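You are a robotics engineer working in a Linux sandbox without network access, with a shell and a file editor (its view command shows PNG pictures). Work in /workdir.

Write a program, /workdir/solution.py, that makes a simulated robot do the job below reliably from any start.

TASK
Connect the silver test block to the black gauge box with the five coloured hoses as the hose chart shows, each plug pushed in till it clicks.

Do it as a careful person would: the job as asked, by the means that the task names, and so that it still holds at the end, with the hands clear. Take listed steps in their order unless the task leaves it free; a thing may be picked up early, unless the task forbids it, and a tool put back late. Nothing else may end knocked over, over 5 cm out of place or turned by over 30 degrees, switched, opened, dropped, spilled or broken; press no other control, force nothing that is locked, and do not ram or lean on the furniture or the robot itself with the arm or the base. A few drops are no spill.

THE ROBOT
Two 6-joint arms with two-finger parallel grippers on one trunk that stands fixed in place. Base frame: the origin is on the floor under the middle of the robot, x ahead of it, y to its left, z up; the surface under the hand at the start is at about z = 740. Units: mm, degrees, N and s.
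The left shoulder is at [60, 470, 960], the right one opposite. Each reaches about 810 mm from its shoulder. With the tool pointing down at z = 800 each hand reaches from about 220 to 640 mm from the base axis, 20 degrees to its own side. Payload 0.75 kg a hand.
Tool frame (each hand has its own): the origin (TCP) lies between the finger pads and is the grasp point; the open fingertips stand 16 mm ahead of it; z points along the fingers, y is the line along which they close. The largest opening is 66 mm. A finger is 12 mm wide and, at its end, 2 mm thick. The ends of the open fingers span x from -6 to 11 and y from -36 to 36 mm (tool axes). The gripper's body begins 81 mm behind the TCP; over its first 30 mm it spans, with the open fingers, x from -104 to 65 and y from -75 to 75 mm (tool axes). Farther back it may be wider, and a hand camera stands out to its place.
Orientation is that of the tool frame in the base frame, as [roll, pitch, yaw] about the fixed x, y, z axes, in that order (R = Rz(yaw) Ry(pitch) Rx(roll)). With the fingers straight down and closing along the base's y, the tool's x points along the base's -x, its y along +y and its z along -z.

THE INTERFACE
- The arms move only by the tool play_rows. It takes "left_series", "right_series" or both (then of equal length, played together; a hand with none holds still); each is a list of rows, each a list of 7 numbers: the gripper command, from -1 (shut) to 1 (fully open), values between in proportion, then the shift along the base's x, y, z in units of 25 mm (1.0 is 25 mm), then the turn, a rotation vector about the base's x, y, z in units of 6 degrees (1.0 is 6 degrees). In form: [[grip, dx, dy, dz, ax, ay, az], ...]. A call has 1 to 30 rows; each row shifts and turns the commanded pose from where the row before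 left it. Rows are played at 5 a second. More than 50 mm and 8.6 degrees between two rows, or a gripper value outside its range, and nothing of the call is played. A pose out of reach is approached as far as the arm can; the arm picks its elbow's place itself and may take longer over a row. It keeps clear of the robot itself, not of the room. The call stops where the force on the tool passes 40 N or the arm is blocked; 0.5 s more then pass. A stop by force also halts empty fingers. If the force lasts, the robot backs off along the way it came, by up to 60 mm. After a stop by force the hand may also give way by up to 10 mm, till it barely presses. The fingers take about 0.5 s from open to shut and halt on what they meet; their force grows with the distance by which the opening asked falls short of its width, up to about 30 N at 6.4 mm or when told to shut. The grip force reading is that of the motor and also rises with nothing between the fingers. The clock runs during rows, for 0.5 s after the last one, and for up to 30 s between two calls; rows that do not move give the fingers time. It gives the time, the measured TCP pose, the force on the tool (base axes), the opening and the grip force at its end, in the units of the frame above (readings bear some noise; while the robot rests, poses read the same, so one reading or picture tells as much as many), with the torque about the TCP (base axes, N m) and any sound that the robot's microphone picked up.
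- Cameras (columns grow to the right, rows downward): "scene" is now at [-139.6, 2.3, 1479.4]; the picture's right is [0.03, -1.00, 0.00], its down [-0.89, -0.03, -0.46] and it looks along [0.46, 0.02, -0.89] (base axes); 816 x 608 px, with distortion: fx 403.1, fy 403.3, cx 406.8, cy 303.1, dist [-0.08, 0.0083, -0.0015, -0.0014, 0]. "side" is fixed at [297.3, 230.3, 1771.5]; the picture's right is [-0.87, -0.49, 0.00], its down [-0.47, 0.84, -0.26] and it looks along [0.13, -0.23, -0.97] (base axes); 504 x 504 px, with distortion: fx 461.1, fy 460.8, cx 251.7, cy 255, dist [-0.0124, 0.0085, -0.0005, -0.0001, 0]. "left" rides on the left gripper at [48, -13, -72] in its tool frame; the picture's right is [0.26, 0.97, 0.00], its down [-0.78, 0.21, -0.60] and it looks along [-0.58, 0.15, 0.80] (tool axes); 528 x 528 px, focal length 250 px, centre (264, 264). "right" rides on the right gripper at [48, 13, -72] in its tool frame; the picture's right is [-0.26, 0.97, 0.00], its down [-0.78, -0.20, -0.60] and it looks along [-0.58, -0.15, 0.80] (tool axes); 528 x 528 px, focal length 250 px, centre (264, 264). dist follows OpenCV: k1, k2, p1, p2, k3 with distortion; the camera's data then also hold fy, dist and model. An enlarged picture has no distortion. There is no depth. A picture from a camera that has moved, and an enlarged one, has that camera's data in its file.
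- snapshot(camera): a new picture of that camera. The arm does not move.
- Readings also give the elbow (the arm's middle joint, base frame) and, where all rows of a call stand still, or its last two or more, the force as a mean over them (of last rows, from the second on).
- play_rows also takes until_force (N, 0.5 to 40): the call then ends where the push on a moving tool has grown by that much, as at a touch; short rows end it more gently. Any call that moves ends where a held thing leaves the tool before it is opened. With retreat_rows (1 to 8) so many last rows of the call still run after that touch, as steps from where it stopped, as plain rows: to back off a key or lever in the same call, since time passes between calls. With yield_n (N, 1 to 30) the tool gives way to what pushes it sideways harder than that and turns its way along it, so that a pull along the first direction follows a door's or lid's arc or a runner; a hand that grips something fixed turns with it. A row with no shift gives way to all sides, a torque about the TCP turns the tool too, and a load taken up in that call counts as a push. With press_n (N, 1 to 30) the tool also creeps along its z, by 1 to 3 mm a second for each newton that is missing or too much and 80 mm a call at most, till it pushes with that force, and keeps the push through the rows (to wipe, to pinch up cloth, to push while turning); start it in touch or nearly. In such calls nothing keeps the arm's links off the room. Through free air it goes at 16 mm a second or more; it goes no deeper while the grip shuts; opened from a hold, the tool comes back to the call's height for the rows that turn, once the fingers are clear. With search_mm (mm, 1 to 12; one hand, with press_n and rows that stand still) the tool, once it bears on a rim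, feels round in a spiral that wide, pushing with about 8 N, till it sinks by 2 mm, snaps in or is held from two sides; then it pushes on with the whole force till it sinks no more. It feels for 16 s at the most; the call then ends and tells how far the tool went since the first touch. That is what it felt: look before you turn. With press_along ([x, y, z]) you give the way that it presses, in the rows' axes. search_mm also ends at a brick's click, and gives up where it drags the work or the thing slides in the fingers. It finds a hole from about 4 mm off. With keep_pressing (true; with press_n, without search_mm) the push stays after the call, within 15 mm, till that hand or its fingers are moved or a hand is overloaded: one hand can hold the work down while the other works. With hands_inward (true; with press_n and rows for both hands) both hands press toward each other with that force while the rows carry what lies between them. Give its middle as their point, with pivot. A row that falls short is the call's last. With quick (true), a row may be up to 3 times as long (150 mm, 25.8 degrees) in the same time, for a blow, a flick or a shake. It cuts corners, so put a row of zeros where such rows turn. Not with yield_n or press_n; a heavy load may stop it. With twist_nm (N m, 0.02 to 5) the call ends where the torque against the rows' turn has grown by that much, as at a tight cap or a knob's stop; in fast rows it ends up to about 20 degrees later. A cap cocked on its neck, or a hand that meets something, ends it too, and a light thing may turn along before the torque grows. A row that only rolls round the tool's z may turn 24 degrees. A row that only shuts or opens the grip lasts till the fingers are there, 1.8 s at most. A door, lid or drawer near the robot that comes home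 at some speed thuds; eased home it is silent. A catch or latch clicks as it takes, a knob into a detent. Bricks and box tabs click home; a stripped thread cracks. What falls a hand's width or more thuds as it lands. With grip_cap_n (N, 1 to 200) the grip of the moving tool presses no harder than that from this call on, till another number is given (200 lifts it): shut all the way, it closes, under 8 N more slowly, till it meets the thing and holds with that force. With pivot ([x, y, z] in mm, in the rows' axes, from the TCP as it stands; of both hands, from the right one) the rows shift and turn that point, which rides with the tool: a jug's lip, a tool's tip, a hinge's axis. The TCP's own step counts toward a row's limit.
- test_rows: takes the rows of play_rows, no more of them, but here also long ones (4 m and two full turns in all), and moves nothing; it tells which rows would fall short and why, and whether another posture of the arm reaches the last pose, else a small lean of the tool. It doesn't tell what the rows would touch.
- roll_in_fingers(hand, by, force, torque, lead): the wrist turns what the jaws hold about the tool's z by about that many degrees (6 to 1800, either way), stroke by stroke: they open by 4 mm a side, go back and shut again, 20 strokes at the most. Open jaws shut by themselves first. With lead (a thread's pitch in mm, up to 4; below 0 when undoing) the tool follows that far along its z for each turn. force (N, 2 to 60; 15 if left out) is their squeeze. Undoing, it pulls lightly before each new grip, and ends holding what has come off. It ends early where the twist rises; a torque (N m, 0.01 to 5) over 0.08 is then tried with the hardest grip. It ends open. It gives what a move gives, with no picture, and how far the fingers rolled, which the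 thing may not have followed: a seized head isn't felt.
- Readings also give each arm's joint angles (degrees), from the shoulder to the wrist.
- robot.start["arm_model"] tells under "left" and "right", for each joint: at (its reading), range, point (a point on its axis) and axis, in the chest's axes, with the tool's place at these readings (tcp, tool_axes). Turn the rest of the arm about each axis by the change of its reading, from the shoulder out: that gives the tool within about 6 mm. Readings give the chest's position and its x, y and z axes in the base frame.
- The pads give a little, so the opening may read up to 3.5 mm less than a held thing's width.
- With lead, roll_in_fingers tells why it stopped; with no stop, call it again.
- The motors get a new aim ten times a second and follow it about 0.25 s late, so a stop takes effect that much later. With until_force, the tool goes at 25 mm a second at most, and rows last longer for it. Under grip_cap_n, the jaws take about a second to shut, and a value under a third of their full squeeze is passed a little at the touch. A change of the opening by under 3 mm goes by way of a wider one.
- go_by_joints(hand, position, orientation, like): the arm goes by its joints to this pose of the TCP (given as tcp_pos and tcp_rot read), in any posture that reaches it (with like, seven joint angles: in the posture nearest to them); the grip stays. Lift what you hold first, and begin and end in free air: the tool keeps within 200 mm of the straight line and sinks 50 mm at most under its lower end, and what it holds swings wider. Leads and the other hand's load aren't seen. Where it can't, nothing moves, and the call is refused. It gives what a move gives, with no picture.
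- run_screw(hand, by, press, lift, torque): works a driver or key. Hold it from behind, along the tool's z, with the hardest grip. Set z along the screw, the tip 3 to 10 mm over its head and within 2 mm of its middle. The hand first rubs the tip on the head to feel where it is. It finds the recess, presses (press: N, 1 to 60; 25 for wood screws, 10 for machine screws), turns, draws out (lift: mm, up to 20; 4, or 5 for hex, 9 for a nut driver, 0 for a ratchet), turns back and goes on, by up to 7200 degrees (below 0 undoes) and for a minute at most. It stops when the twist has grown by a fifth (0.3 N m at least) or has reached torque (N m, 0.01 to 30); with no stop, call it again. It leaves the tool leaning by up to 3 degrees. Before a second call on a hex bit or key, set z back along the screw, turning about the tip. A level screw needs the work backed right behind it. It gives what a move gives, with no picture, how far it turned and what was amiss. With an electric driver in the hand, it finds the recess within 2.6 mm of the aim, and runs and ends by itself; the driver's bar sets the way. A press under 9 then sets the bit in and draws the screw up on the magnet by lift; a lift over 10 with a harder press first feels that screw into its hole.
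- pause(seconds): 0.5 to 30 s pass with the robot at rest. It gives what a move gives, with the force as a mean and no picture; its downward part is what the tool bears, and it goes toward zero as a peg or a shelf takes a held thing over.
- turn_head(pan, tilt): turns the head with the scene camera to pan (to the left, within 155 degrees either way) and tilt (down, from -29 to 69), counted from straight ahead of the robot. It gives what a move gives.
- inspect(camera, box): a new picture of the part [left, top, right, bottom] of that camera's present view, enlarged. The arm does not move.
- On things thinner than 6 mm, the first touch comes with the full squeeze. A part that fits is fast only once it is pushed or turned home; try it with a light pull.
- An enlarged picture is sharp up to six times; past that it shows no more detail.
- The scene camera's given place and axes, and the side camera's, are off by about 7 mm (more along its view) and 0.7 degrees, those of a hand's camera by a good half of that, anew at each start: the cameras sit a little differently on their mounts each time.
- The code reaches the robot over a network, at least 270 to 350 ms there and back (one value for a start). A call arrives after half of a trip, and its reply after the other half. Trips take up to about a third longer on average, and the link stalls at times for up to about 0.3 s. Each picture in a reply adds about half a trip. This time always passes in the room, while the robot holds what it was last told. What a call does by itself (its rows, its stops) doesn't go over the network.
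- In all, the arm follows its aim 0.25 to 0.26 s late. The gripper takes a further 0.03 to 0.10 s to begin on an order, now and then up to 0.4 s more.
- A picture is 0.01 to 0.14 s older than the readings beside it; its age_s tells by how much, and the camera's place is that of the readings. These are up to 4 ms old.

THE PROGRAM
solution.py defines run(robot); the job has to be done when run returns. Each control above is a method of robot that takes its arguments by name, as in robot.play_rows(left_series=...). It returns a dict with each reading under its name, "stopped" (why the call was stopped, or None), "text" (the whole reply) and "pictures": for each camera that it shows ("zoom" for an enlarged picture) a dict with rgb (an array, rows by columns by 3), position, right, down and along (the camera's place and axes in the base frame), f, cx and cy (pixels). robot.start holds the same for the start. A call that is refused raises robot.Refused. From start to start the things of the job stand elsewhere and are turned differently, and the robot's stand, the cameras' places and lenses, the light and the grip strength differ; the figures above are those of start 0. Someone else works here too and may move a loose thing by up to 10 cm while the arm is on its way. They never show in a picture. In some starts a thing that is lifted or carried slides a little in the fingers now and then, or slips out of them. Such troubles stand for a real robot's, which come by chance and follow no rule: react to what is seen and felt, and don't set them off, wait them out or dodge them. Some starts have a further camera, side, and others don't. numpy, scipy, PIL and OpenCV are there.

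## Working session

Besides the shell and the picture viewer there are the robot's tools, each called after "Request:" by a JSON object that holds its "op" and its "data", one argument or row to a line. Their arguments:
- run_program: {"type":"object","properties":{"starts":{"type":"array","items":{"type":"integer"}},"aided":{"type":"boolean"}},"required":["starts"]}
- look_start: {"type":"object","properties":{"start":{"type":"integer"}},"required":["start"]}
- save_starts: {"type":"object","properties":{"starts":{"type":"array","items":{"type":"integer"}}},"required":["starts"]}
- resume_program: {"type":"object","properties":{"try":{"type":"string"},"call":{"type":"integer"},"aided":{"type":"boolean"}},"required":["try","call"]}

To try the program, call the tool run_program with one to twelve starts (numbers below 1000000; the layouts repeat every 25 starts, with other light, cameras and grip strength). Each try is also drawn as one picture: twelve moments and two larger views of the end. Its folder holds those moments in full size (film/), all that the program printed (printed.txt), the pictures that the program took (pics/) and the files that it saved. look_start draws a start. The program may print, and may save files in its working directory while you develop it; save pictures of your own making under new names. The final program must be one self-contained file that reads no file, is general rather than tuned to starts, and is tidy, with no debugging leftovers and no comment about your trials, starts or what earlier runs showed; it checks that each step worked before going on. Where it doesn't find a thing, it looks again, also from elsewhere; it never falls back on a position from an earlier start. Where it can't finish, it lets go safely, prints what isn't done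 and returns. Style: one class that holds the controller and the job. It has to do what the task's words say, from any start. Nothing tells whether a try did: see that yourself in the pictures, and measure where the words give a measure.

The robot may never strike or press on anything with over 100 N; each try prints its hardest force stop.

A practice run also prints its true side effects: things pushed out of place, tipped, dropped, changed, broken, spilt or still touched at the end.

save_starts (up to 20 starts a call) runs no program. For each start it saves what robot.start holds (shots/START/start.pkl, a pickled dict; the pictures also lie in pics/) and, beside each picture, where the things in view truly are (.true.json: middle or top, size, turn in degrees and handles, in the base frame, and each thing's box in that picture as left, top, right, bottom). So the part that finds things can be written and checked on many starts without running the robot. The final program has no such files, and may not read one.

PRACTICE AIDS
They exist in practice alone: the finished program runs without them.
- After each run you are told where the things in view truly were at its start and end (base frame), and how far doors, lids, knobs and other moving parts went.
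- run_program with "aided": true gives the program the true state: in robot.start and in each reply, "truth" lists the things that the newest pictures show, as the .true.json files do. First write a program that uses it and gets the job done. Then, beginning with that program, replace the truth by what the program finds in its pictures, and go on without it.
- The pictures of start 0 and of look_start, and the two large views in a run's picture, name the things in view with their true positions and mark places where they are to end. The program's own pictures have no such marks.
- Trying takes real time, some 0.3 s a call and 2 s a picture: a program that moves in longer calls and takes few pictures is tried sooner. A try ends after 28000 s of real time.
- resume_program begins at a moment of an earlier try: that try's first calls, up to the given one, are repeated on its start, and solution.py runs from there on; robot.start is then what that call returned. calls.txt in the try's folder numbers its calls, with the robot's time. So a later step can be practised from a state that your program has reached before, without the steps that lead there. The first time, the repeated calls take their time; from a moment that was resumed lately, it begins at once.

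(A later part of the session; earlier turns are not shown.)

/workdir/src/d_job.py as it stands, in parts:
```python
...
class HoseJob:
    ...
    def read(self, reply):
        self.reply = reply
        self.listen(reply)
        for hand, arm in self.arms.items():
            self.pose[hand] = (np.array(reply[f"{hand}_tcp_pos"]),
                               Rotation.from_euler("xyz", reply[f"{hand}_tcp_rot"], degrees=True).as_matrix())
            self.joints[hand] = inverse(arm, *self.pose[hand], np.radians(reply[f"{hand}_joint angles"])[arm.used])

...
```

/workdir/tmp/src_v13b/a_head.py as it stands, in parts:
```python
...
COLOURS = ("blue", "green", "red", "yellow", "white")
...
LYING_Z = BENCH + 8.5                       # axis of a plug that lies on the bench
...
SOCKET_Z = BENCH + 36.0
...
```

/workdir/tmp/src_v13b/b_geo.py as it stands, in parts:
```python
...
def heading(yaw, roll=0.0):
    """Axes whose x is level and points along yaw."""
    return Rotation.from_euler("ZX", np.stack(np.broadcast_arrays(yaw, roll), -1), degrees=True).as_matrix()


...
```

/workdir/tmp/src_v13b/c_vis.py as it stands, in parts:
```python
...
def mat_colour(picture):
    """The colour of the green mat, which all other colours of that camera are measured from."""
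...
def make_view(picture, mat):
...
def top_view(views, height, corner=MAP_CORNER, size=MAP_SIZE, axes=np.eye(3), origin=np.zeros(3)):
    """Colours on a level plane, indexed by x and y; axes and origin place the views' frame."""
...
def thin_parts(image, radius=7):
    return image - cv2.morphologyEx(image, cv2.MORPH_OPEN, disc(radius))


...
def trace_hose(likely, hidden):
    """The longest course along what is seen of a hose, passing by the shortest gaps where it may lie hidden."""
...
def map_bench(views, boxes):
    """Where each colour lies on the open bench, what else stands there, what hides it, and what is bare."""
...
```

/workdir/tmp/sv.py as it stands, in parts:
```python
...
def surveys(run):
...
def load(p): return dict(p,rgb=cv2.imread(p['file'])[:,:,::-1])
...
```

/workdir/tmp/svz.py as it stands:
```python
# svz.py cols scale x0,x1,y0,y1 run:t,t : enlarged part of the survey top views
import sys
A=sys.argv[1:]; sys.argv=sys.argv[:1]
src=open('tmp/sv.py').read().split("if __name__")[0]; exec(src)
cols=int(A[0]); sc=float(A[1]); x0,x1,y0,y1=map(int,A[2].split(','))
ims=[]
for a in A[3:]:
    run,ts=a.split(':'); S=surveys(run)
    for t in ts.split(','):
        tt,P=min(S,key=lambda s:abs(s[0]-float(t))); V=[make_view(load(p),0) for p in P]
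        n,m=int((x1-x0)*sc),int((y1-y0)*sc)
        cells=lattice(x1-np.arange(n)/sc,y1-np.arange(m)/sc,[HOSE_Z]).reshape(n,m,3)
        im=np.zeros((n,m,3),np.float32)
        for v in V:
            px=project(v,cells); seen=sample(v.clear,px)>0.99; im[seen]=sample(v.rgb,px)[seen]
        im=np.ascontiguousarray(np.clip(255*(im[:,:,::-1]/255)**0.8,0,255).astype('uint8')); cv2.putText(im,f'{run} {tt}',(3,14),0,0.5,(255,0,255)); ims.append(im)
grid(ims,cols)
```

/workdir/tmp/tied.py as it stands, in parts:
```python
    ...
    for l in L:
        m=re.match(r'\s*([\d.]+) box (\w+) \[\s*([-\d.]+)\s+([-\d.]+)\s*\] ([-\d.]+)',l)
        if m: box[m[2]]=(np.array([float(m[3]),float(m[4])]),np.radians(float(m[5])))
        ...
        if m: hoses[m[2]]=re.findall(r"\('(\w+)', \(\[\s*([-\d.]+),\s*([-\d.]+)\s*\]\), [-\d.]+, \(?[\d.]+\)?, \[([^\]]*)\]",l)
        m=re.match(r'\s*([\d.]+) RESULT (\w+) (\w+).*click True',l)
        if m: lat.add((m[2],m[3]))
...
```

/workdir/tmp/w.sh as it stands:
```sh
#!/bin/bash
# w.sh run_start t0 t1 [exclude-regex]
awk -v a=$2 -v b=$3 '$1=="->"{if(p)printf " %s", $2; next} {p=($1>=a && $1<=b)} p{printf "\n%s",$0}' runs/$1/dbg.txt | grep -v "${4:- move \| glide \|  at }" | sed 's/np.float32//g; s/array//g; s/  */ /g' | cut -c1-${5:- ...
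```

View /workdir/tmp/a.png

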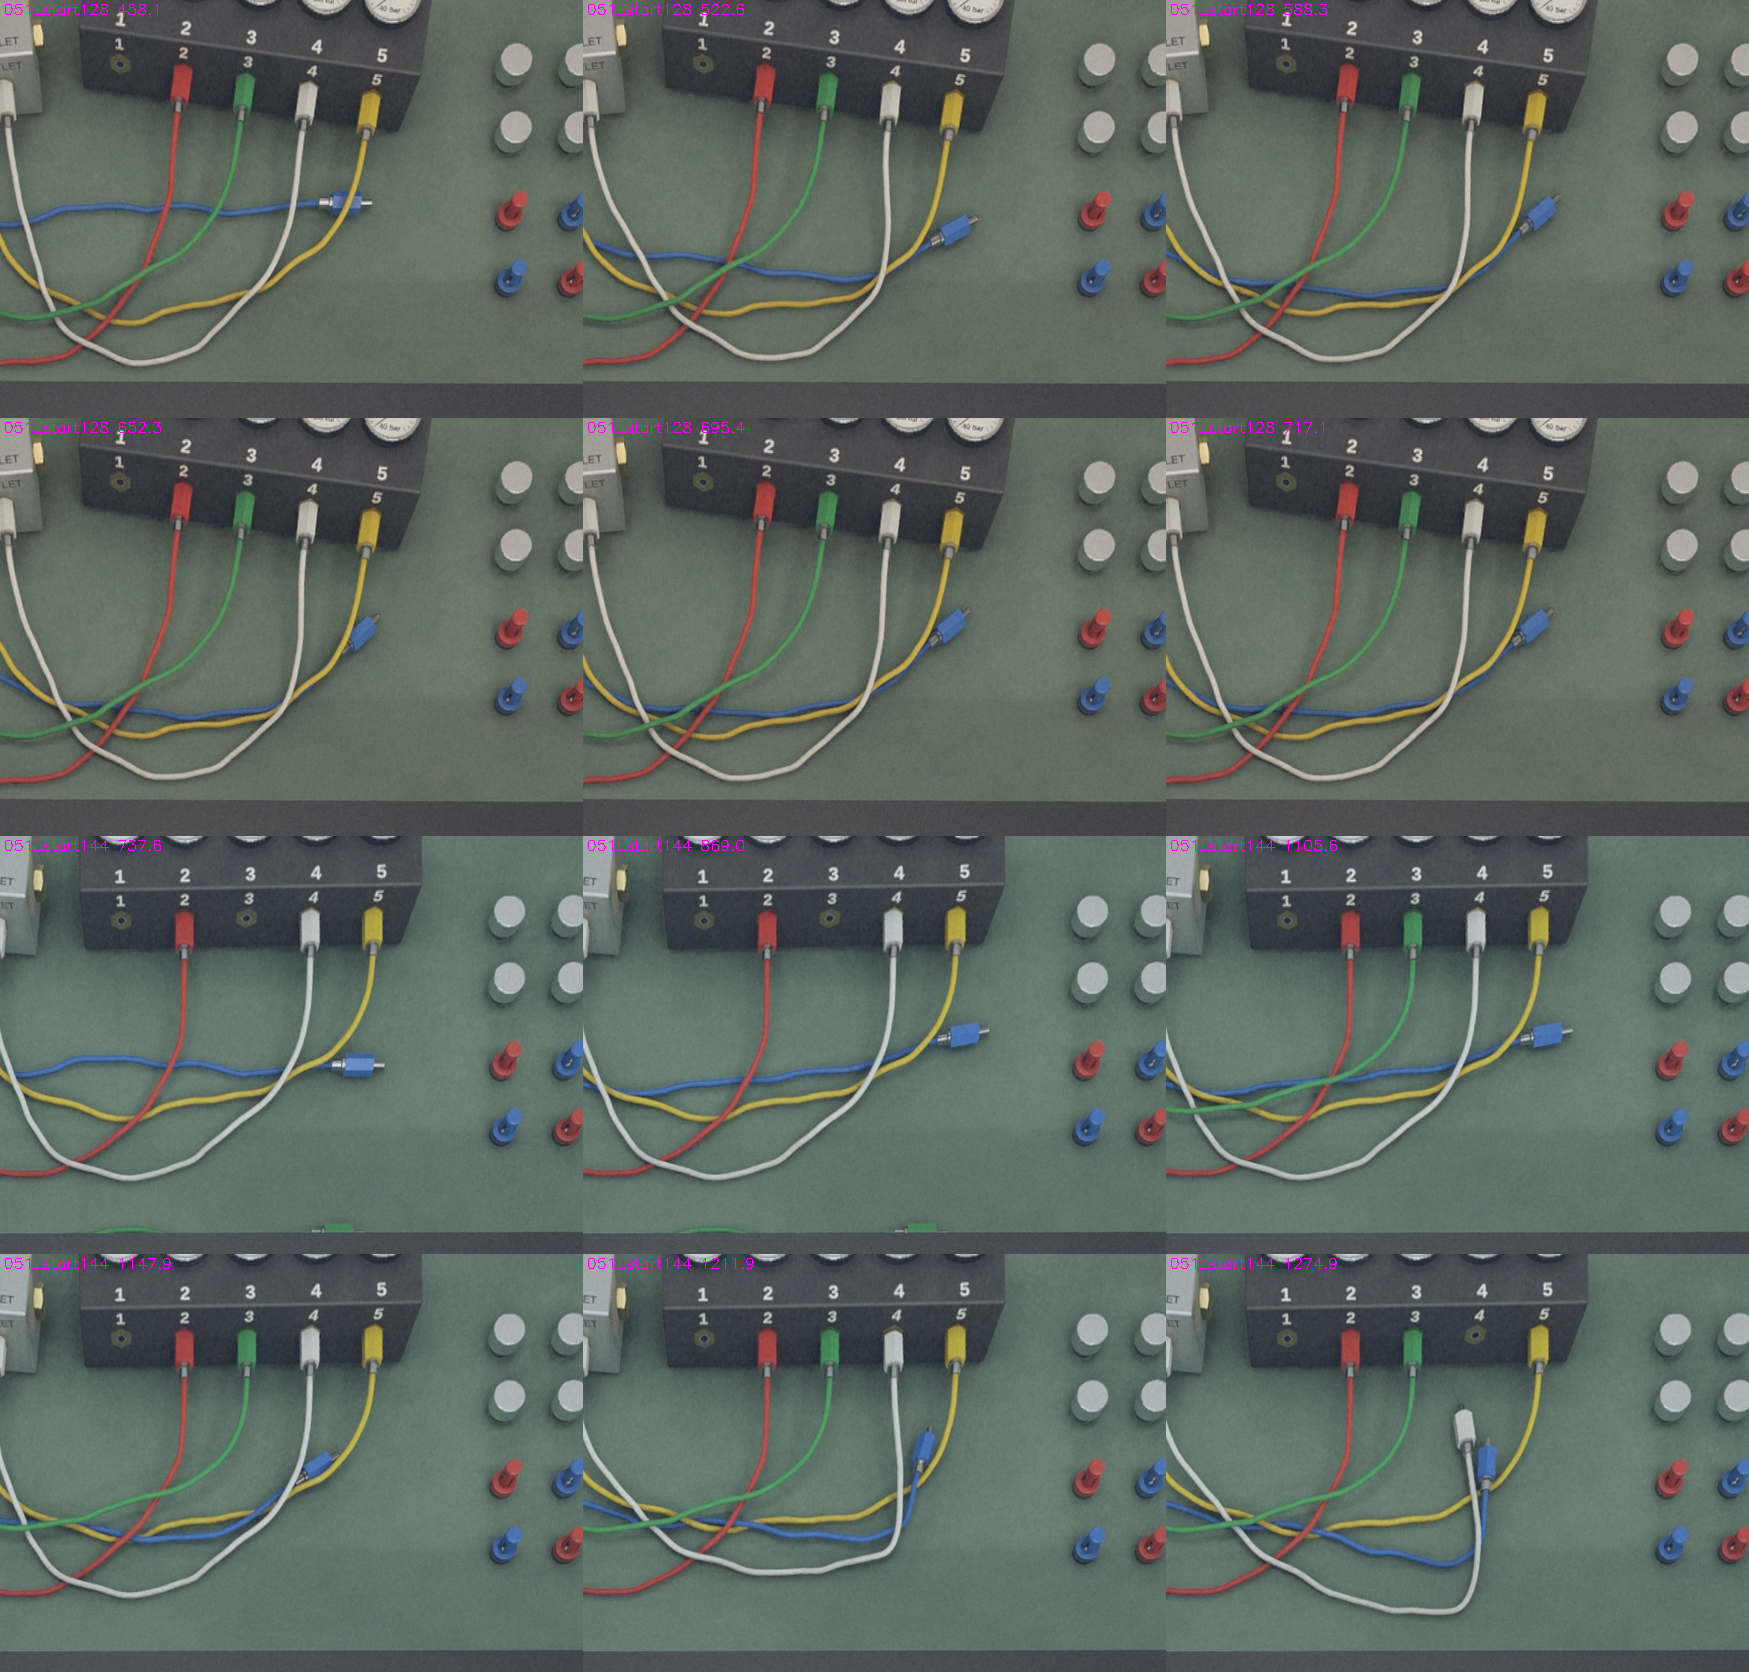

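```bash
cd /workdir; python3 tmp/svz.py 2 0.9 160,700,-400,540 051_start154:20,155,270 050_start104:150; tmp/w.sh 051_start154 100 200 ' glide \|  at \|grasp\|swing' 190 | cut -c1-190 | head -50; ls runs/051_start154/film; grep -h CROWDED runs/049_*/dbg.txt runs/051_*/dbg.txt | grep "\['" | cut -c1-130
```

```text
101.0 move left [459. 671.1 931.1] err [ 3.1 -3.6 4.1] [-1.38 -0.25 -0.26]
126.5 move right [ 300 -470 980] err [-0.4 1. 7.4] [-0.99 0.42 0.1 ]
132.3 move left [300. 250. 970.] err [ 1.1 4.6 -0.3] [-0.09 0.8 -0.04]
132.3 LAY left [290. -70. 748.5] -80.00
137.5 move left [283.58 -77.66 838.5 ] err [-1.78 2.66 -8.9 ] [0.51 2.18 0.3 ]
139.8 move left [283.58 -77.66 762.5 ] err [-1.08 2.26 -0.3 ] [ 0.2 0.03 -0.6 ]
144.5 move left [278.53 -55.11 812.8 ] err [ 1.27 -2.39 1.8 ] [-0.31 0.04 0.16]
155.7 move left [300 470 980] err [-0.3 -4.7 11.2] [ 1.84 0.28 -0.09]
155.7 move right [ 300 -470 980] err [ 1.7 1.1 -3.1] [ 0.21 1.06 -0.2 ]
155.7 box left [590.25 273. ] 1.80 1.09 1.59
155.7 box right [511. -39.] -1.65 1.10 1.31
155.7 hose blue 586 [] [('right', ([ 432., -176.]), -95.0, (1.4), []), ('left', ([419., 372.]), 90.0, (1.36), [])]
155.7 hose green 588 ['yellow', 'white'] [('right', ([ 315., -207.]), -85.0, (1.36), []), ('left', ([290., 344.]), 95.0, (1.32), [])]
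155.7 hose red 554 ['blue', 'yellow'] [('right', ([ 385., -145.]), -110.0, (1.4), []), ('left', ([495., 388.]), 95.0, (1.38), [])]
155.7 hose yellow 591 ['white'] [('right', ([287., -76.]), -70.0, (1.4), ['green']), ('left', ([514., 228.]), -35.0, (1.39), [])]
155.7 hose white 573 ['yellow'] [('left', ([350., 416.]), 90.0, (1.39), []), ('right', ([ 328., -136.]), -90.0, (1.35), [])]
155.7 order ('blue', 'yellow', 'red', 'white', 'green') [np.float64(-0.0), np.float64(9.3), np.float64(0.0), np.float64(-0.4), np.float64(8.5), np.float64(10.6), np.float64(6.4), np.float64(
155.7 ==== connect blue
167.2 move right [ 430.83 -157.39 823.5 ] err [-4.83 -5.11 -8.7 ] [-2.48 0.29 0.56]
167.2 move left [412.58 349.34 823.5 ] err [-2.98 1.66 -3.3 ] [ 1.4 0.55 -0.37]
167.2 spot right [(([ 6.47, -2.67]), -90.0, (1.22), (0.65))]
167.2 lying right [ 436.52 -176.27 747.78] [ 0.52 -1.27 -5.55] yaw -95.49 rel [19.29 10.58 65.03] 25.46 q 0.66 o008
167.2 spot left [(([ 0.42, -3.34]), 90.0, (1.34), (1.0))]
167.2 lying left [414.84 360.74 746.96] [ 1.84 -0.26 -1.67] yaw 90.57 rel [19.2 -6.34 70.39] 23.00 q 0.66 o009
174.3 move right [ 437.77 -163.26 778.09] err [1.23 1.26 1.11] [-0.15 -0.17 -0.03]
174.3 move left [414.96 349.14 777.87] err [-0.26 0.46 -1.57] [0.2 0.09 0.17]
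174.3 lying right [ 432.73 -175.54 745.48] [-3.79 0.73 -2.3 ] yaw -95.27 rel [ 2.51 -6.16 36.08] 23.99 q 0.65 o010
174.3 lying left [413.82 360.62 746.31] [-1.02 -0.12 -0.65] yaw 90.47 rel [ 0.55 1.12 31.96] 22.26 q 0.76 o011
179.2 move right [ 433.08 -171.78 755.86] err [0.22 0.38 2.34] [ 0.18 0.07 -0.27]
179.2 move left [413.85 357.42 756.88] err [-0.95 -0.92 1.92] [-0.24 -0.28 -0.08]
179.2 lying right [ 430.85 -174.83 745.5 ] [-1.88 0.71 0.02] yaw -95.09 rel [ 2.91 -3.05 12.68] 24.01 q 0.65 o012
179.2 lying left [413.43 360.66 746.28] [-0.39 0.05 -0.03] yaw 90.47 rel [ 0.53 -0.98 12.77] 21.65 q 0.72 o013
183.0 move right [ 431.18 -171.1 755.89] err [ 1.82 -0.1 2.31] [ 0.1 -0.46 0. ]
183.0 lying right [ 430.95 -174.78 745.47] [ 0.1 0.06 -0.03] yaw -95.03 rel [ 3. -2.88 12.44] 24.06 q 0.67 o014
189.3 move right [ 433.16 -156.21 802.56] err [-0.76 -0.39 -5.36] [-0.46 0.5 -0.01]
189.3 move left [412.37 343.1 803.7 ] err [ 2.63 -0.4 1.3 ] [ 0.1 -0.28 0.19]
189.3 held right [ 2.59 -0.45 11.87] pitch 23.85 yaw 0.91 q 0.66 gap 16.10 o015
189.3 held left [ 0.99 0.61 12.08] pitch 21.06 yaw 1.38 q 0.71 gap 16.10 o016
198.2 HEARD thud, thud call 101
00_0s.png
01_40s.png
02_66s.png
03_107s.png
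04_162s.png
05_234s.png
06_292s.png
07_404s.png
08_567s.png
09_745s.png
10_827s.png
11_966s.png
517.9 CROWDED right 24 [325. 279.   1.   0.   0.] ['yellow'] [325. 279.   1.   0.   0.] 5
450.0 CROWDED right 48 [ 73. 334. 524. 279.   0.] ['yellow'] [ 73. 334. 524. 279.   0.] 5
496.2 CROWDED right 36 [301. 432. 330.   6.   0.] ['yellow'] [301. 432. 330.   6.   0.] 5
600.5 CROWDED right 48 [  6. 330. 661. 296.   0.] ['yellow'] [  6. 330. 661. 296.   0.] 5
490.6 CROWDED right 48 [ 54. 369. 595. 347.   3.] ['yellow'] [ 54. 369. 595. 347.   3.] 5
542.9 CROWDED right 48 [112. 350. 501. 289.   0.] ['yellow'] [112. 350. 501. 289.   0.] 5
671.7 CROWDED right 24 [317.  44.   0.   0.   0.] ['yellow'] [317.  44.   0.   0.   0.] 5
763.0 CROWDED left 12 [46.  0.  0.  0.  0.] ['green'] [46.  0.  0.  0.  0.] 5
691.3 CROWDED right 36 [460. 487. 320.  70.  12.] ['yellow'] [460. 487. 320.  70.  12.] 4
```

View /workdir/tmp/a.png

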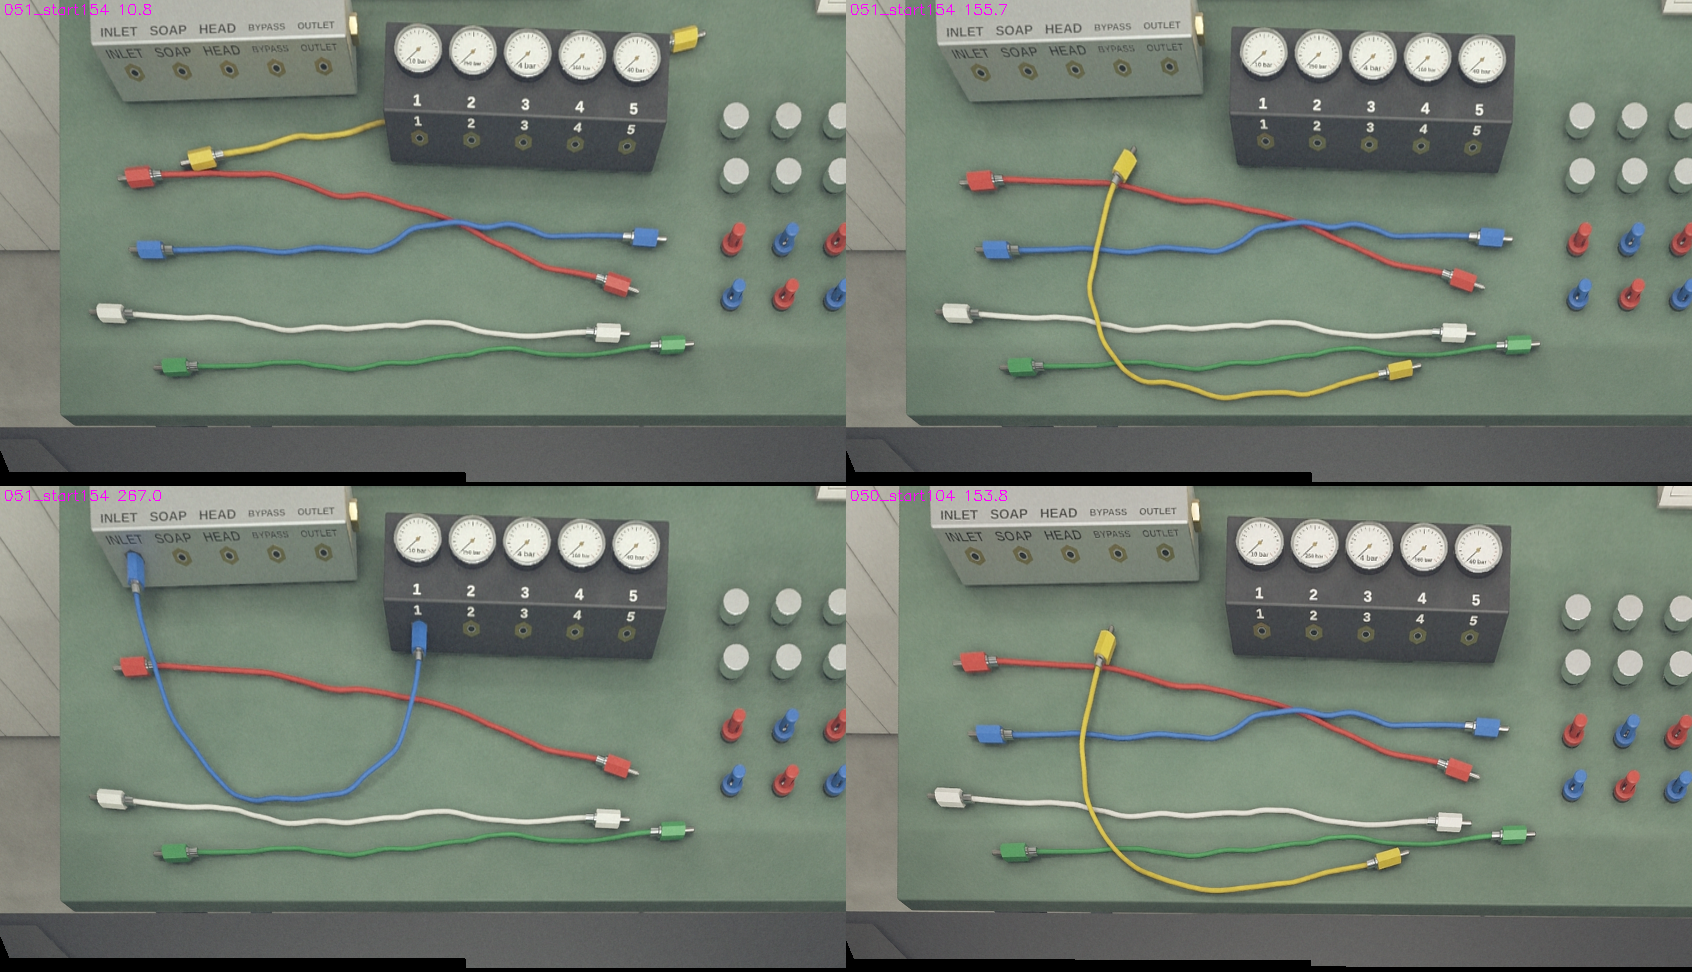

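```bash
cd /workdir; sed -n 1,175p src/c_vis.py; cat tmp/sv.py
```

```text
# ---------------------------------------------------------------- pictures

def log_colours(rgb):
    """Red and blue against green, and the brightness, all as logarithms."""
    logs = np.log(np.maximum(cv2.GaussianBlur(rgb, (0, 0), 1.0) - np.float32([0, 2, 11]), 8))
    return np.dstack([logs[..., 0] - logs[..., 1], logs[..., 2] - logs[..., 1], logs[..., 1]])


def mat_colour(picture):
    """The colour of the green mat, which all other colours of that camera are measured from."""
    tones = log_colours(picture["rgb"].astype(np.float32))[::2, ::2].reshape(-1, 3)
    red, blue, light = tones.T
    tones = tones[(red + blue < -0.25) & (red < -0.02) & (blue < -0.1) & (light > 3.8)]
    mat = np.median(tones, 0)
    for _ in range(3):
        near = tones[np.linalg.norm(tones[:, :2] - mat[:2], axis=1) < 0.08]
        mat = np.r_[np.median(near[:, :2], 0), np.percentile(near[:, 2], 70)]
    return mat.astype(np.float32)


def make_view(picture, mat):
    rgb = picture["rgb"].astype(np.float32)
    axes = np.transpose([picture["right"], picture["down"], picture["along"]])
    return SimpleNamespace(
        rgb=rgb, tones=log_colours(rgb) - mat, clear=np.ones(rgb.shape[:2], np.float32),
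        pos=np.array(picture["position"], float), axes=Rotation.from_matrix(axes).as_matrix(),
        f=picture["f"], centre=np.array([picture["cx"], picture["cy"]]) - 0.5)


def likeness(tones, colour):
    red, blue, light = tones[..., 0], tones[..., 1], tones[..., 2]
    if colour == "red":
        return ramp(red, 0.45, 0.8) * ramp(blue, -0.35, -0.2)
    if colour == "yellow":
        return ramp(-blue, 0.33, 0.65) * ramp(red, 0.85, 0.65) * ramp(red, -0.2, 0)
    if colour == "green":
        return ramp(-0.8 * red - 0.6 * blue, 0.06, 0.26) * ramp(red, 0, -0.08)
    if colour == "blue":
        return ramp(0.83 * blue - 0.55 * red, 0.3, 0.52)
    if colour == "brass":
        return np.clip(-blue / 0.35, -1, 2.5)
    neutral = ramp(np.hypot(red - 0.15, blue - 0.15), 0.17, 0.1)
    return neutral * (ramp(light, 0.15, 0.45) if colour == "bright" else ramp(light, -0.45, 0.05))


def project(view, points):
    seen = (points - view.pos) @ view.axes
    return seen[..., :2] / np.maximum(seen[..., 2:], 1) * view.f + view.centre


def sample(image, pixels):
    pixels = pixels.astype(np.float32)
    return cv2.remap(image, pixels[..., 0], pixels[..., 1], cv2.INTER_LINEAR)


def disc(radius):
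    return cv2.getStructuringElement(cv2.MORPH_ELLIPSE, (2 * round(radius) + 1,) * 2)


def frame_round(view, points, square=False):
    """The box of a camera's plain view that holds these points."""
    pixels = project(view, np.array(points, float))
    size = np.array(view.rgb.shape[1::-1])
    span = np.minimum(np.full(2, max(*np.ptp(pixels, axis=0), 88)) if square else np.ptp(pixels, axis=0), size)
    low = np.clip((pixels.min(0) + pixels.max(0) - span) / 2, 0, size - span)
    return [int(v) for v in np.r_[low, low.astype(int) + span.astype(int)]]


def hide(view, corners):
    """Marks what the convex body with these corners covers."""
    hull = cv2.convexHull(np.round(project(view, corners)).astype(np.int32))
    cv2.fillConvexPoly(view.clear, hull, 0)


# ---------------------------------------------------------------- top views of the bench

def top_view(views, height, corner=MAP_CORNER, size=MAP_SIZE, axes=np.eye(3), origin=np.zeros(3)):
    """Colours on a level plane, indexed by x and y; axes and origin place the views' frame."""
    cells = lattice(np.arange(size[0]) + corner[0], np.arange(size[1]) + corner[1], [height])
    cells = ((cells - origin) @ axes).reshape(*size, 3)
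    tones = np.zeros((*size, 3), np.float32)
    for view in views:
        pixels = project(view, cells)
        seen = sample(view.clear, pixels) > 0.99
        tones[seen] = sample(view.tones, pixels)[seen]
    return tones


def read_map(image, cells):
    return ndimage.map_coordinates(image, np.moveaxis(cells, -1, 0), order=1)


def box_marks(hand):
    """Height, colour, place from the middle socket and weight of what marks out a box."""
    row = np.c_[np.zeros(5), SOCKET_PITCH[hand] * np.arange(-2, 3)]
    circle = heading(range(0, 360, 30))[:, :2, 0]

    def rings(middles, radius):
        return (middles[:, None] + radius * circle).reshape(-1, 2)

    marks = [(SOCKET_Z, "brass", rings(row, 7), 0.3), (SOCKET_Z, "brass", rings(row, 14), -0.3)]
    if hand == "right":
        dials = row + DIAL[:2]
        return marks + [(SOCKET_Z + DIAL[2], "bright", rings(dials, 18), 1),
                        (SOCKET_Z + DIAL[2], "bright", rings(dials, 28), -1)]
    return marks + [(BENCH + 66, "blue", lattice([55, 67], range(-72, 73, 6)), 1),
                    (BENCH + 66, "blue", lattice([49, 73], range(-72, 73, 6)), -0.6),
                    (BENCH + 66, "blue", lattice([57, 65], [-86, -80, 80, 86]), -0.5),
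                    (BENCH + 66, "blue", lattice([57, 65], [-72, -67, 67, 72]), 0.5),
                    (BENCH + 66, "white", lattice([25, 35, 45], range(-120, 121, 20)), 0.3)]


def find_box(views, hand):
    """The middle socket and the axes of the box that this hand serves, or None."""
    marks = box_marks(hand)
    planes = {height: top_view(views, height) for height, *_ in marks}
    layers = [(likeness(planes[height], colour), spots, weight / len(spots))
              for height, colour, spots, weight in marks]
    coarse = [cv2.GaussianBlur(image, (0, 0), 2)[::3, ::3] for image, *_ in layers]
    best = (-np.inf,)
    for yaw in range(-45, 46, 3):
        total = 0
        for image, (_, spots, weight) in zip(coarse, layers):
            kernel = np.zeros((121, 121), np.float32)
            np.add.at(kernel, tuple(np.round(spots @ heading(yaw)[:2, :2].T / 3 + 60).astype(int).T), weight)
            total = total + cv2.filter2D(image, -1, kernel, borderType=cv2.BORDER_CONSTANT)
        best = max(best, (total.max(), *3 * np.array(np.unravel_index(total.argmax(), total.shape)), yaw))
    pose = np.array(best[1:], float)
    for step in (1.5, 1.0, 0.5, 0.25):
        poses = pose + step * lattice(*[range(-2, 3)] * 3) * [1, 1, 0.6]
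        rots = heading(-poses[:, 2])[:, :2, :2]
        total = sum(weight * read_map(image, spots @ rots + poses[:, None, :2]).sum(1)
                    for image, spots, weight in layers)
        pose = poses[total.argmax()]
    note("box", hand, pose[:2] + MAP_CORNER, pose[2], best[0], total.max())  #dbg
    if total.max() < 0.6:
        return None
    return SimpleNamespace(pos=np.r_[pose[:2] + MAP_CORNER, SOCKET_Z], axes=heading(pose[2]))


def thin_parts(image, radius=7):
    return image - cv2.morphologyEx(image, cv2.MORPH_OPEN, disc(radius))


def find_plugs(image, corner):
    """Thick blobs of one colour with a hose behind them, the most plug-like first."""
    thin = thin_parts(image)
    image = (image + cv2.morphologyEx(image, cv2.MORPH_CLOSE, disc(6))) / 2
    blurred = cv2.GaussianBlur(image, (0, 0), 5) - cv2.GaussianBlur(image, (0, 0), 16)
    peaks = np.argwhere((blurred == ndimage.maximum_filter(blurred, 13)) & (blurred > 0.3))
    yaws = np.arange(-180, 180, 5)
    rots = heading(-yaws)[:, :2, :2]
    core, flanks = lattice(range(-11, 12, 4), [-6, -2, 2, 6]), lattice(range(-11, 12, 4), [-12.5, 12.5])
    ends = lattice([-18, 18], [-6, -3, 3, 6])
    behind = lattice(range(-30, -61, -6), np.linspace(-1, 1, 15))
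    behind[:, 1] *= 0.55 * (-behind[:, 0] - 22)
    plugs = []
    for peak in sorted(peaks, key=lambda cell: -blurred[tuple(cell)])[:25]:
        middles = peak + lattice(*[range(-4, 5, 2)] * 2)

        def seen(spots, where=image):
            return read_map(where, (spots @ rots)[None] + middles[:, None, None])

        hose = seen(behind, thin).reshape(len(middles), len(yaws), -1, 15).max(-1).mean(-1)
        shape = seen(core).mean(-1) - 0.7 * seen(flanks).mean(-1) - 0.5 * seen(ends).mean(-1)
        score = shape + 0.4 * hose
        i, j = np.unravel_index(score.argmax(), score.shape)
        if shape[i, j] > 0.3:
            plugs.append(SimpleNamespace(pos=np.r_[middles[i] + corner, LYING_Z], yaw=float(yaws[j]),
                                         score=score[i, j], hose=hose[i, j]))
    return sorted(plugs, key=lambda plug: -plug.score)


def cell_of(places):
    """Map indices of places on the bench."""
# sv.py cols width run:t ... : survey top views (x up, y left) at the surveys nearest those times
exec(open('tmp/k.py').read())
import json
def surveys(run):
    am,log=pickle.load(open(f'runs/{run}/log.pkl','rb'))
    Z=sorted(glob.glob(f'runs/{run}/pics/*_zoom.png'),key=lambda p:int(p.split('/')[-1].split('_')[0]))
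    out=[];k=0;t=0
    for n,kw,r in log:
        t=r.get('t',t)
        if n=='inspect':
            if kw['camera']=='scene':
                p=dict(r['pics']['zoom'],file=Z[k])
                if out and out[-1][0]==t: out[-1][1].append(p)
                else: out.append((t,[p]))
            k+=1
    return out
def load(p): return dict(p,rgb=cv2.imread(p['file'])[:,:,::-1])
if __name__=='__main__':
    ims=[]
    for a in sys.argv[3:]:
        run,ts=a.split(':'); S=surveys(run)
        for t in ts.split(','):
            tt,P=min(S,key=lambda s:abs(s[0]-float(t))); V=[make_view(load(p),0) for p in P]
            for v in V: v.tones=v.rgb
            im=top_view(V,LYING_Z)[::-1,::-1,::-1]; im=np.clip(255*(im/255)**0.8,0,255).astype('uint8')
            w=int(sys.argv[2]); im=cv2.resize(im,(w,w*MAP_SIZE[0]//MAP_SIZE[1]),interpolation=cv2.INTER_AREA); cv2.putText(im,f'{run} {tt}',(3,14),0,0.5,(255,0,255)); ims.append(im)
    grid(ims,int(sys.argv[1]))
```

```bash
cd /workdir; sed -n 175,466p src/c_vis.py | grep -n "^def " ; awk '/^def map_bench/,/^def hose_loop/' src/c_vis.py | head -150
```

```text
6:def hull_of(cells):
11:def trace_hose(likely, hidden):
41:def map_bench(views, boxes):
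76:def plug_outline(eye):
99:def socket_outline(_eye):
107:def finger_outline(eye):
121:def finger_points(opening, side):
128:def hand_points(opening):
134:def drawn(view, outline, pos, axes):
144:def find_edges(view, mask, pixels, normals, rim, span, trust):
164:def places_round(view, pos, reach, depths):
170:def best_overlap(view, outline, mask, pos, axes, reach, depths=(-6, 0, 6)):
181:def edge_maps(view, blur):
193:def fit(view, outline, mask, pos, axes, spread, reach=0, spans=(1.6, 1.0, 0.6, 0.35, 0.25), trust=0.0):
222:def fit_fingers(view):
231:def fit_plug(view, colour, pos, axes):
236:def seek_plug(view, colour, pos, axes, reach, yaws, tilts, depth=8):
258:def find_row(view, pitch, pos, axes):
279:def find_dial(view, pos, axes):
def map_bench(views, boxes):
    """Where each colour lies on the open bench, what else stands there, what hides it, and what is bare."""
    tones = top_view(views, LYING_Z)
    bare = (np.hypot(tones[..., 0], tones[..., 1]) < 0.09) & tones.any(2)
    pieces = ndimage.label(cv2.morphologyEx(bare.astype(np.uint8), cv2.MORPH_OPEN, disc(6)))[0]
    mat = np.argwhere(np.isin(pieces, 1 + np.flatnonzero(np.bincount(pieces.ravel())[1:] > 5000)))
    bench = ndimage.binary_erosion(hull_of(mat), disc(2))
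    places = lattice(*map(range, MAP_SIZE)).reshape(*MAP_SIZE, 2) + MAP_CORNER
    free, roomy = np.ones(MAP_SIZE, bool), np.ones(MAP_SIZE, bool)
    for hand, box in boxes.items():
        depth, width = np.moveaxis((places - box.pos[:2]) @ box.axes[:2, :2], -1, 0)
        half = BOX_SIZE[hand][1] / 2
        beyond = abs(width) - half
        free &= (depth < 125) | (beyond > 150)
        roomy &= (depth < -45) | (beyond > 150)
        corners = box.pos + lattice([-3, BOX_SIZE[hand][0]], [-half, half], [-36, 32]) @ box.axes.T
        eye = views[0].pos
        shadow = eye + (corners - eye) * (LYING_Z - eye[2]) / (corners[:, 2:] - eye[2])
        free &= ~ndimage.binary_dilation(hull_of(np.transpose(cell_of(np.vstack([shadow, corners])))), disc(3))
        free &= (depth < 0) | (beyond > 0)
    maps = {colour: likeness(tones, "bright" if colour == "white" else colour) * (bench & free) for colour in COLOURS}
    plugs = {colour: find_plugs(maps[colour], MAP_CORNER) for colour in COLOURS}
    things = bench & free & ~bare
    for plug in (plug for colour in COLOURS for plug in plugs[colour] if plug.score > 0.9 and plug.hose > 0.7):
        things &= ~hull_of(np.transpose(cell_of(plug.pos + lattice([-18, 18], [-10, 10], [0]) @ heading(plug.yaw).T)))
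    things = cv2.morphologyEx(things.astype(np.uint8), cv2.MORPH_OPEN, disc(11)) > 0
    return SimpleNamespace(maps=maps, plugs=plugs, things=things, hidden=free & ~(bench & bare), safe=bench & ~things,
                           roomy=roomy, bare=ndimage.binary_closing(bare, disc(1)),
                           inland=ndimage.distance_transform_edt(bench))


# ---------------------------------------------------------------- fitting outlines in hand views
# An outline gives, for an eye in the thing's own axes, points on its visible edges, their
# tangents, and the way out of the thing (zero on edges that lie within its silhouette).

def plug_outline(eye):
    """The hexagon and the ferrule of a plug, x toward the pin."""
    along, rows = np.array([1.0, 0, 0]), []
    faces = heading(0, range(0, 360, 60))
    facing = [(face[:, 1] @ eye - 7.5) / np.linalg.norm(eye) for face in faces]
    for i, face in enumerate(faces):
        normal, across = face[:, 1], face[:, 2]
        shown = [facing[i] > 0.1, facing[(i + 1) % 6] > 0.1]
        if any(shown):
            outward = (normal + faces[(i + 1) % 6][:, 1]) * (not all(shown))
            rows += [(7.5 * normal + 4.33 * across + x * along, along, outward) for x in np.linspace(-11.5, 11.5, 15)]
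        ends = {1: along, -1: 0 * along} if shown[0] else {-1: normal} if -0.45 < facing[i] < 0 else {}
        for end, outward in ends.items():
            for w in np.linspace(-3.6, 3.6, 9):
                radius = np.hypot(7.5, w)
                rows.append((7.5 * normal + w * across + end * (HEXAGON - 0.55 * (radius - 7.5)) * along,
                             across - end * 0.55 * w / radius * along, outward))
    for x, radius, arc, count in ((-14.88, 5.95, 100, 25), (-15.88, 4.35, 70, 11), (-23.88, 4.4, 70, 13)):
        for face in heading(0, np.degrees(np.arctan2(eye[2], eye[1])) + np.linspace(-arc, arc, count)):
            rows.append((radius * face[:, 1] + x * along, face[:, 2], -face[:, 1] * (radius > 5)))
    return np.transpose(rows, (1, 0, 2))


def socket_outline(_eye):
    """The brass hexagon round a socket, x into the box."""
    faces = heading(0, range(0, 360, 60))
    return np.transpose([(radius * (0.866 * face[:, 1] + w * face[:, 2]), face[:, 2], out * face[:, 1])
                         for face in faces for radius, out, count in ((10.05, 1, 12), (5.0, -1, 6))
                         for w in np.linspace(-0.4, 0.4, count)], (1, 0, 2))


def finger_outline(eye):
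    """The ends of both fingers when fully open, tool axes."""
    rows = []
    near = np.sign(eye[1])
    for side, tip, skew, front, slope, back in ((near, 32.43, -0.08, -3.41, 0.08, 8.18),
                                                (-near, 33.48, -0.16, -1.19, 0.21, 8.32)):
        for start, way, outward, steps in (
                ([0, side * tip, FINGER_TIP], [1, side * skew, 0], [0, -side, 1], np.linspace(-3.5, 3.5, 8)),
                ([front, side * 33, FINGER_TIP], [-slope, 0, -1], [-1, -side, 0], np.linspace(3, 28, 14)),
                ([back, side * 35, FINGER_TIP], [0.21, side * 0.4, -1], [1, 0, 1], np.linspace(2, 22, 14))):
            rows += [(start + step * np.array(way), way, outward) for step in steps]
    return np.transpose(np.array(rows, float), (1, 0, 2))


def finger_points(opening, side):
    """Points all over one finger, tool axes."""
    return np.array([[x, side * y, FINGER_TIP - up] for up in range(0, 71, 7)
                     for x in np.linspace(-3.5 - 0.38 * up, 8.5 + 0.21 * up, 3)
                     for y in (opening / 2 + 0.2 + 0.09 * up, opening / 2 + 2.5 + 0.4 * up)])


def hand_points(opening):
    """Points of both fingers and of the gripper's body, tool axes."""
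    return np.vstack([finger_points(opening, 1), finger_points(opening, -1),
                      lattice([-20, 20], [-75, 75], [-81]), lattice([-104, 65], [-22, 22], [-81])])


def drawn(view, outline, pos, axes):
    """An outline's points, their pixels, their normals in the picture, and which are on the rim."""
    points, tangents, outward = outline(axes.T @ (view.pos - pos))
    pixels = project(view, points @ axes.T + pos)
    tangents = unit(project(view, (points + 0.1 * tangents) @ axes.T + pos) - pixels)
    normals = np.c_[-tangents[:, 1], tangents[:, 0]]
    side = np.sum((project(view, (points + 0.1 * outward) @ axes.T + pos) - pixels) * normals, 1)
    return points, pixels, normals * np.where(side < 0, -1, 1)[:, None], outward.any(1)


def find_edges(view, mask, pixels, normals, rim, span, trust):
    """The best edge within span pixels of each point, and how sure it is; trust if off the mask's."""
    offsets = np.arange(-span - 5, span + 6.0)
    lines = pixels[:, None] + offsets[:, None] * normals[:, None]
    sideways = (normals[:, ::-1] * [1, -1])[:, None]
    profile = np.mean([sample(view.rgb, lines + k * sideways) for k in (-3, -1.5, 0, 1.5, 3)], 0)
    inside = np.mean([sample(mask, lines + k * sideways) for k in (-2, 0, 2)], 0)
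    clear = ndimage.minimum_filter1d(sample(view.clear, lines), 9, axis=1)
    slope = np.linalg.norm(ndimage.gaussian_filter1d(profile, 1.0, axis=1, order=1, mode="nearest"), axis=2)
    within, beyond = ((np.roll(inside, 3 * k, 1) + np.roll(inside, 4 * k, 1)) / 2 for k in (1, -1))
    fitting = np.where(rim[:, None], np.clip(1.5 * (within - beyond), trust, 1), 1)
    peak = (slope >= np.roll(slope, 1, 1)) & (slope >= np.roll(slope, -1, 1)) & (abs(offsets) <= span)
    sure = slope / (slope + 1.5) * fitting * peak * clear
    i = np.arange(len(pixels))
    j = np.clip((sure * (1 - 0.5 * (offsets / (span + 6)) ** 2)).argmax(1), 1, len(offsets) - 2)
    a, b, c = slope[i, j - 1], slope[i, j], slope[i, j + 1]
    shift = offsets[j] + np.clip(0.5 * (a - c) / np.minimum(a - 2 * b + c, -1e-6), -0.5, 0.5)
    return pixels + shift[:, None] * normals, sure[i, j]


def places_round(view, pos, reach, depths):
    """A grid of places across the line of sight to pos."""
    steps = np.arange(-reach, reach + 0.1, 1.0)
    return pos + lattice(steps, steps, depths) @ (turn_onto(view.axes[:, 2], unit(pos - view.pos)) @ view.axes).T


def best_overlap(view, outline, mask, pos, axes, reach, depths=(-6, 0, 6)):
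    """The place within reach of pos where the outline's rim best encloses the mask."""
    points, _, normals, rim = drawn(view, outline, pos, axes)
    places = places_round(view, pos, reach, depths)
    pixels = project(view, places[:, None] + points[rim] @ axes.T)
    margin = normals[rim] * 1.1 * view.f / ((pos - view.pos) @ view.axes[:, 2])
    inner, outer = pixels - margin, pixels + margin
    step = np.clip(sample(mask, inner) - sample(mask, outer), -1, 1)
    return places[(step * sample(view.clear, inner) * sample(view.clear, outer)).sum(1).argmax()]


def edge_maps(view, blur):
    """For each of twelve directions, how near each pixel is to an edge that faces that way."""
    smooth = cv2.GaussianBlur(view.rgb, (0, 0), 1.3)
    by_row, by_column = np.gradient(smooth, axis=(0, 1))
    xx, xy, yy = ((a * b).sum(2) for a, b in ((by_column, by_column), (by_column, by_row), (by_row, by_row)))
    maps = []
    for angle in np.radians(range(0, 360, 30)):
        power = np.maximum(2 * ((xx - yy) * np.cos(angle) + 2 * xy * np.sin(angle)) - xx - yy, 0).astype(np.float32)
        maps.append(cv2.GaussianBlur(cv2.dilate(power / (power + 1.5), disc(blur)), (0, 0), blur) * view.clear)
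    return np.array(maps)
```

```bash
cd /workdir; cat tmp/k.py | head -30; awk '/^def trace_hose/,/^def map_bench/' src/c_vis.py; grep -n "def side_of" -A8 src/b_geo.py src/c_vis.py
```

```text
import sys,glob,pickle,time
def note(*a): pass
def keep(*a): pass
for f in ('a_head','b_geo','c_vis'): exec(open(f'src/{f}.py').read())
np.set_printoptions(precision=2,suppress=True,linewidth=200)
cv2.setNumThreads(1)
def cases(pat):
    out=[]
    for d in sorted(glob.glob(f'runs/{pat}')):
        Z=sorted(glob.glob(d+'/pics/*_zoom.png'),key=lambda p:int(p.split('/')[-1].split('_')[0]))
        try: K=pickle.load(open(d+'/kept.pkl','rb'))
        except Exception: continue
        for n,t,gaps,mats,pos,axes,f,centre,hid,args in K:
            hand='left' if pos[1]<0 else 'right'
            if n>=len(Z): continue
            out.append(SimpleNamespace(run=d[5:],t=t,file=Z[n],hand=hand,gap=gaps[hand],mat=mats[hand],pos=pos,axes=axes,f=f,centre=centre,hid=hid,args=args,colour=args[0],held=gaps[hand]<20))
    return out
def view_of(c):
    rgb=cv2.imread(c.file)[:,:,::-1].astype(np.float32)
    v=SimpleNamespace(rgb=rgb,tones=log_colours(rgb)-c.mat,clear=np.ones(rgb.shape[:2],np.float32),pos=c.pos,axes=c.axes,f=c.f,centre=c.centre)
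    if c.hid:
        for s in (1,-1): hide(v,finger_points(c.gap,s))
    return v
def overlay(v,found,txt='',size=380,base=None):
    im=np.clip(255*(v.rgb/255)**0.7,0,255).astype('uint8') if base is None else base
    im=np.ascontiguousarray(im)
    c=project(v,found.pos); r=22*v.f/((found.pos-v.pos)@v.axes[:,2]); s=size/(2*r)
    M=np.array([[s,0,size/2-s*c[0]],[0,s,size/2-s*c[1]]]); im=cv2.warpAffine(im,M,(size,size),flags=cv2.INTER_LINEAR)
    for u,w in zip(project(v,found.points@found.axes.T+found.pos),found.support):
        cv2.circle(im,tuple(np.round((M@np.r_[u,1])*8).astype(int).tolist()),7,(255,0,255) if w>0.25 else (0,255,255),-1,cv2.LINE_AA,3)
def trace_hose(likely, hidden):
    """The longest course along what is seen of a hose, passing by the shortest gaps where it may lie hidden."""
    seen, hidden = likely[::2, ::2] > 0.45, hidden[::2, ::2]
    gap = ndimage.distance_transform_edt(~seen)
    cost = np.where(seen, 2 - likely[::2, ::2], np.where(hidden, np.minimum(3 + gap ** 2 / 2, 25), 80))
    worth = np.where(seen, 1, np.where(hidden, -0.2, -2)).ravel()
    index = np.arange(cost.size).reshape(cost.shape)
    links = [(index[:-1], index[1:], 1), (index[:, :-1], index[:, 1:], 1),
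             (index[:-1, :-1], index[1:, 1:], 1.41), (index[1:, :-1], index[:-1, 1:], 1.41)]
    source, target = (np.concatenate([link[k].ravel() for link in links]) for k in (0, 1))
    length = np.concatenate([np.full(link[0].size, link[2]) for link in links])
    graph = sparse.csr_matrix((length * (cost.flat[source] + cost.flat[target]), (source, target)),
                              shape=(cost.size, cost.size))
    pieces = ndimage.label(gap < 6)[0] * seen
    if not seen.any():
        return np.zeros((0, 2))
    end = np.flatnonzero(pieces == 1 + np.bincount(pieces.ravel())[1:].argmax())[0]
    for _ in range(3):
        total, before = dijkstra(graph, directed=False, indices=end, return_predecessors=True, limit=9000)
        gain, reached = np.zeros(cost.size), np.flatnonzero(np.isfinite(total))
        for cell in reached[np.argsort(total[reached])[1:]]:
            gain[cell] = gain[before[cell]] + worth[cell]
        end = gain.argmax()
    chain = [end]
    while before[chain[-1]] >= 0:
        chain.append(before[chain[-1]])
    course = 2.0 * np.transpose(np.unravel_index(chain, cost.shape)) + MAP_CORNER
    return ndimage.uniform_filter1d(course, 5, axis=0, mode="nearest")


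def map_bench(views, boxes):
src/b_geo.py:56:def side_of(course, places):
src/b_geo.py-57-    """How far places lie to the left of a course, or of the lines that go on from its ends."""
src/b_geo.py-58-    nearest = cdist(places, course).argmin(1)
src/b_geo.py-59-    along = unit(ndimage.uniform_filter1d(np.gradient(course, axis=0), 41, axis=0))[nearest]
src/b_geo.py-60-    return np.sum((places - course[nearest]) * along[:, ::-1] * [-1, 1], 1)
src/b_geo.py-61-
src/b_geo.py-62-
src/b_geo.py-63-def hose_loop(starts, outwards):
src/b_geo.py-64-    """How a hose will lie whose ends leave these places in these directions."""
```

```bash
cd /workdir; cat > tmp/x1.py <<'E'
# x1.py part runs... : dataset of crossings in scene surveys
import sys
A=sys.argv[1:]; sys.argv=sys.argv[:1]
exec(open('tmp/sv.py').read().split("if __name__")[0])
import re
find_plugs=lambda *a: []
part=int(A[0]); out=[]
dirs=[d for r in A[1:] for d in sorted(glob.glob(f'runs/{r}_start*'))][part::2]
for d in dirs:
    run=d[5:]
    try: S=surveys(run)
    except Exception as e: continue
    L=[l.replace('np.float32','').replace('array','') for l in open(d+'/dbg.txt')]
    mat=None; last=None
    for t,P in S:
        if len(P)<2: continue
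        boxes={};lat=set()
        for l in L:
            try: tl=float(l.split()[0])
            except: continue
            if tl>t+0.05: break
            m=re.match(r'\s*([\d.]+) box (\w+) \[\s*([-\d.]+)\s+([-\d.]+)\s*\] ([-\d.]+)',l)
            if m: boxes[m[2]]=SimpleNamespace(pos=np.array([float(m[3]),float(m[4]),SOCKET_Z]),axes=heading(float(m[5])))
            m=re.match(r'\s*([\d.]+) RESULT (\w+) (\w+).*click True',l)
            if m: lat.add((m[2],m[3]))
        loose=[c for c in COLOURS if (c,'left') not in lat or (c,'right') not in lat]
        if len(loose)<2 or len(boxes)<2: continue
        P=[load(p) for p in P[:2]]
        if mat is None: mat=mat_colour(P[1])
        V=[make_view(p,mat) for p in P]
        b=map_bench(V,boxes); C={c:trace_hose(thin_parts(b.maps[c]),b.hidden) for c in loose}
        tones=top_view(V,LYING_Z)
        for v in V: v.tones=v.rgb
        rgb=top_view(V,LYING_Z)
        for i,a in enumerate(loose):
            for o in loose[i+1:]:
                if min(len(C[a]),len(C[o]))<60: continue
                D=cdist(C[a],C[o])
                if D.min()<7:
                    out.append(dict(run=run,t=t,a=a,b=o,ca=C[a],cb=C[o],ma=(b.maps[a]*255).astype('uint8'),mb=(b.maps[o]*255).astype('uint8'),rgb=cv2.imencode('.jpg',rgb[:,:,::-1].astype('uint8'),[1,95])[1]))
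                    for k in ('ma','mb'): out[-1][k]=cv2.imencode('.png',out[-1][k])[1]
    pickle.dump(out,open(f'tmp/x1_{part}.pkl','wb'))
print(len(out))
E
(time python3 tmp/x1.py 0 041 042 046 048 049 050 051) 2>&1 | tail -5 & (python3 tmp/x1.py 1 041 042 046 048 049 050 051) 2>&1 | tail -3; wait
```

```text
202

real	5m12.167s
user	4m58.917s
sys	0m5.321s
169
```

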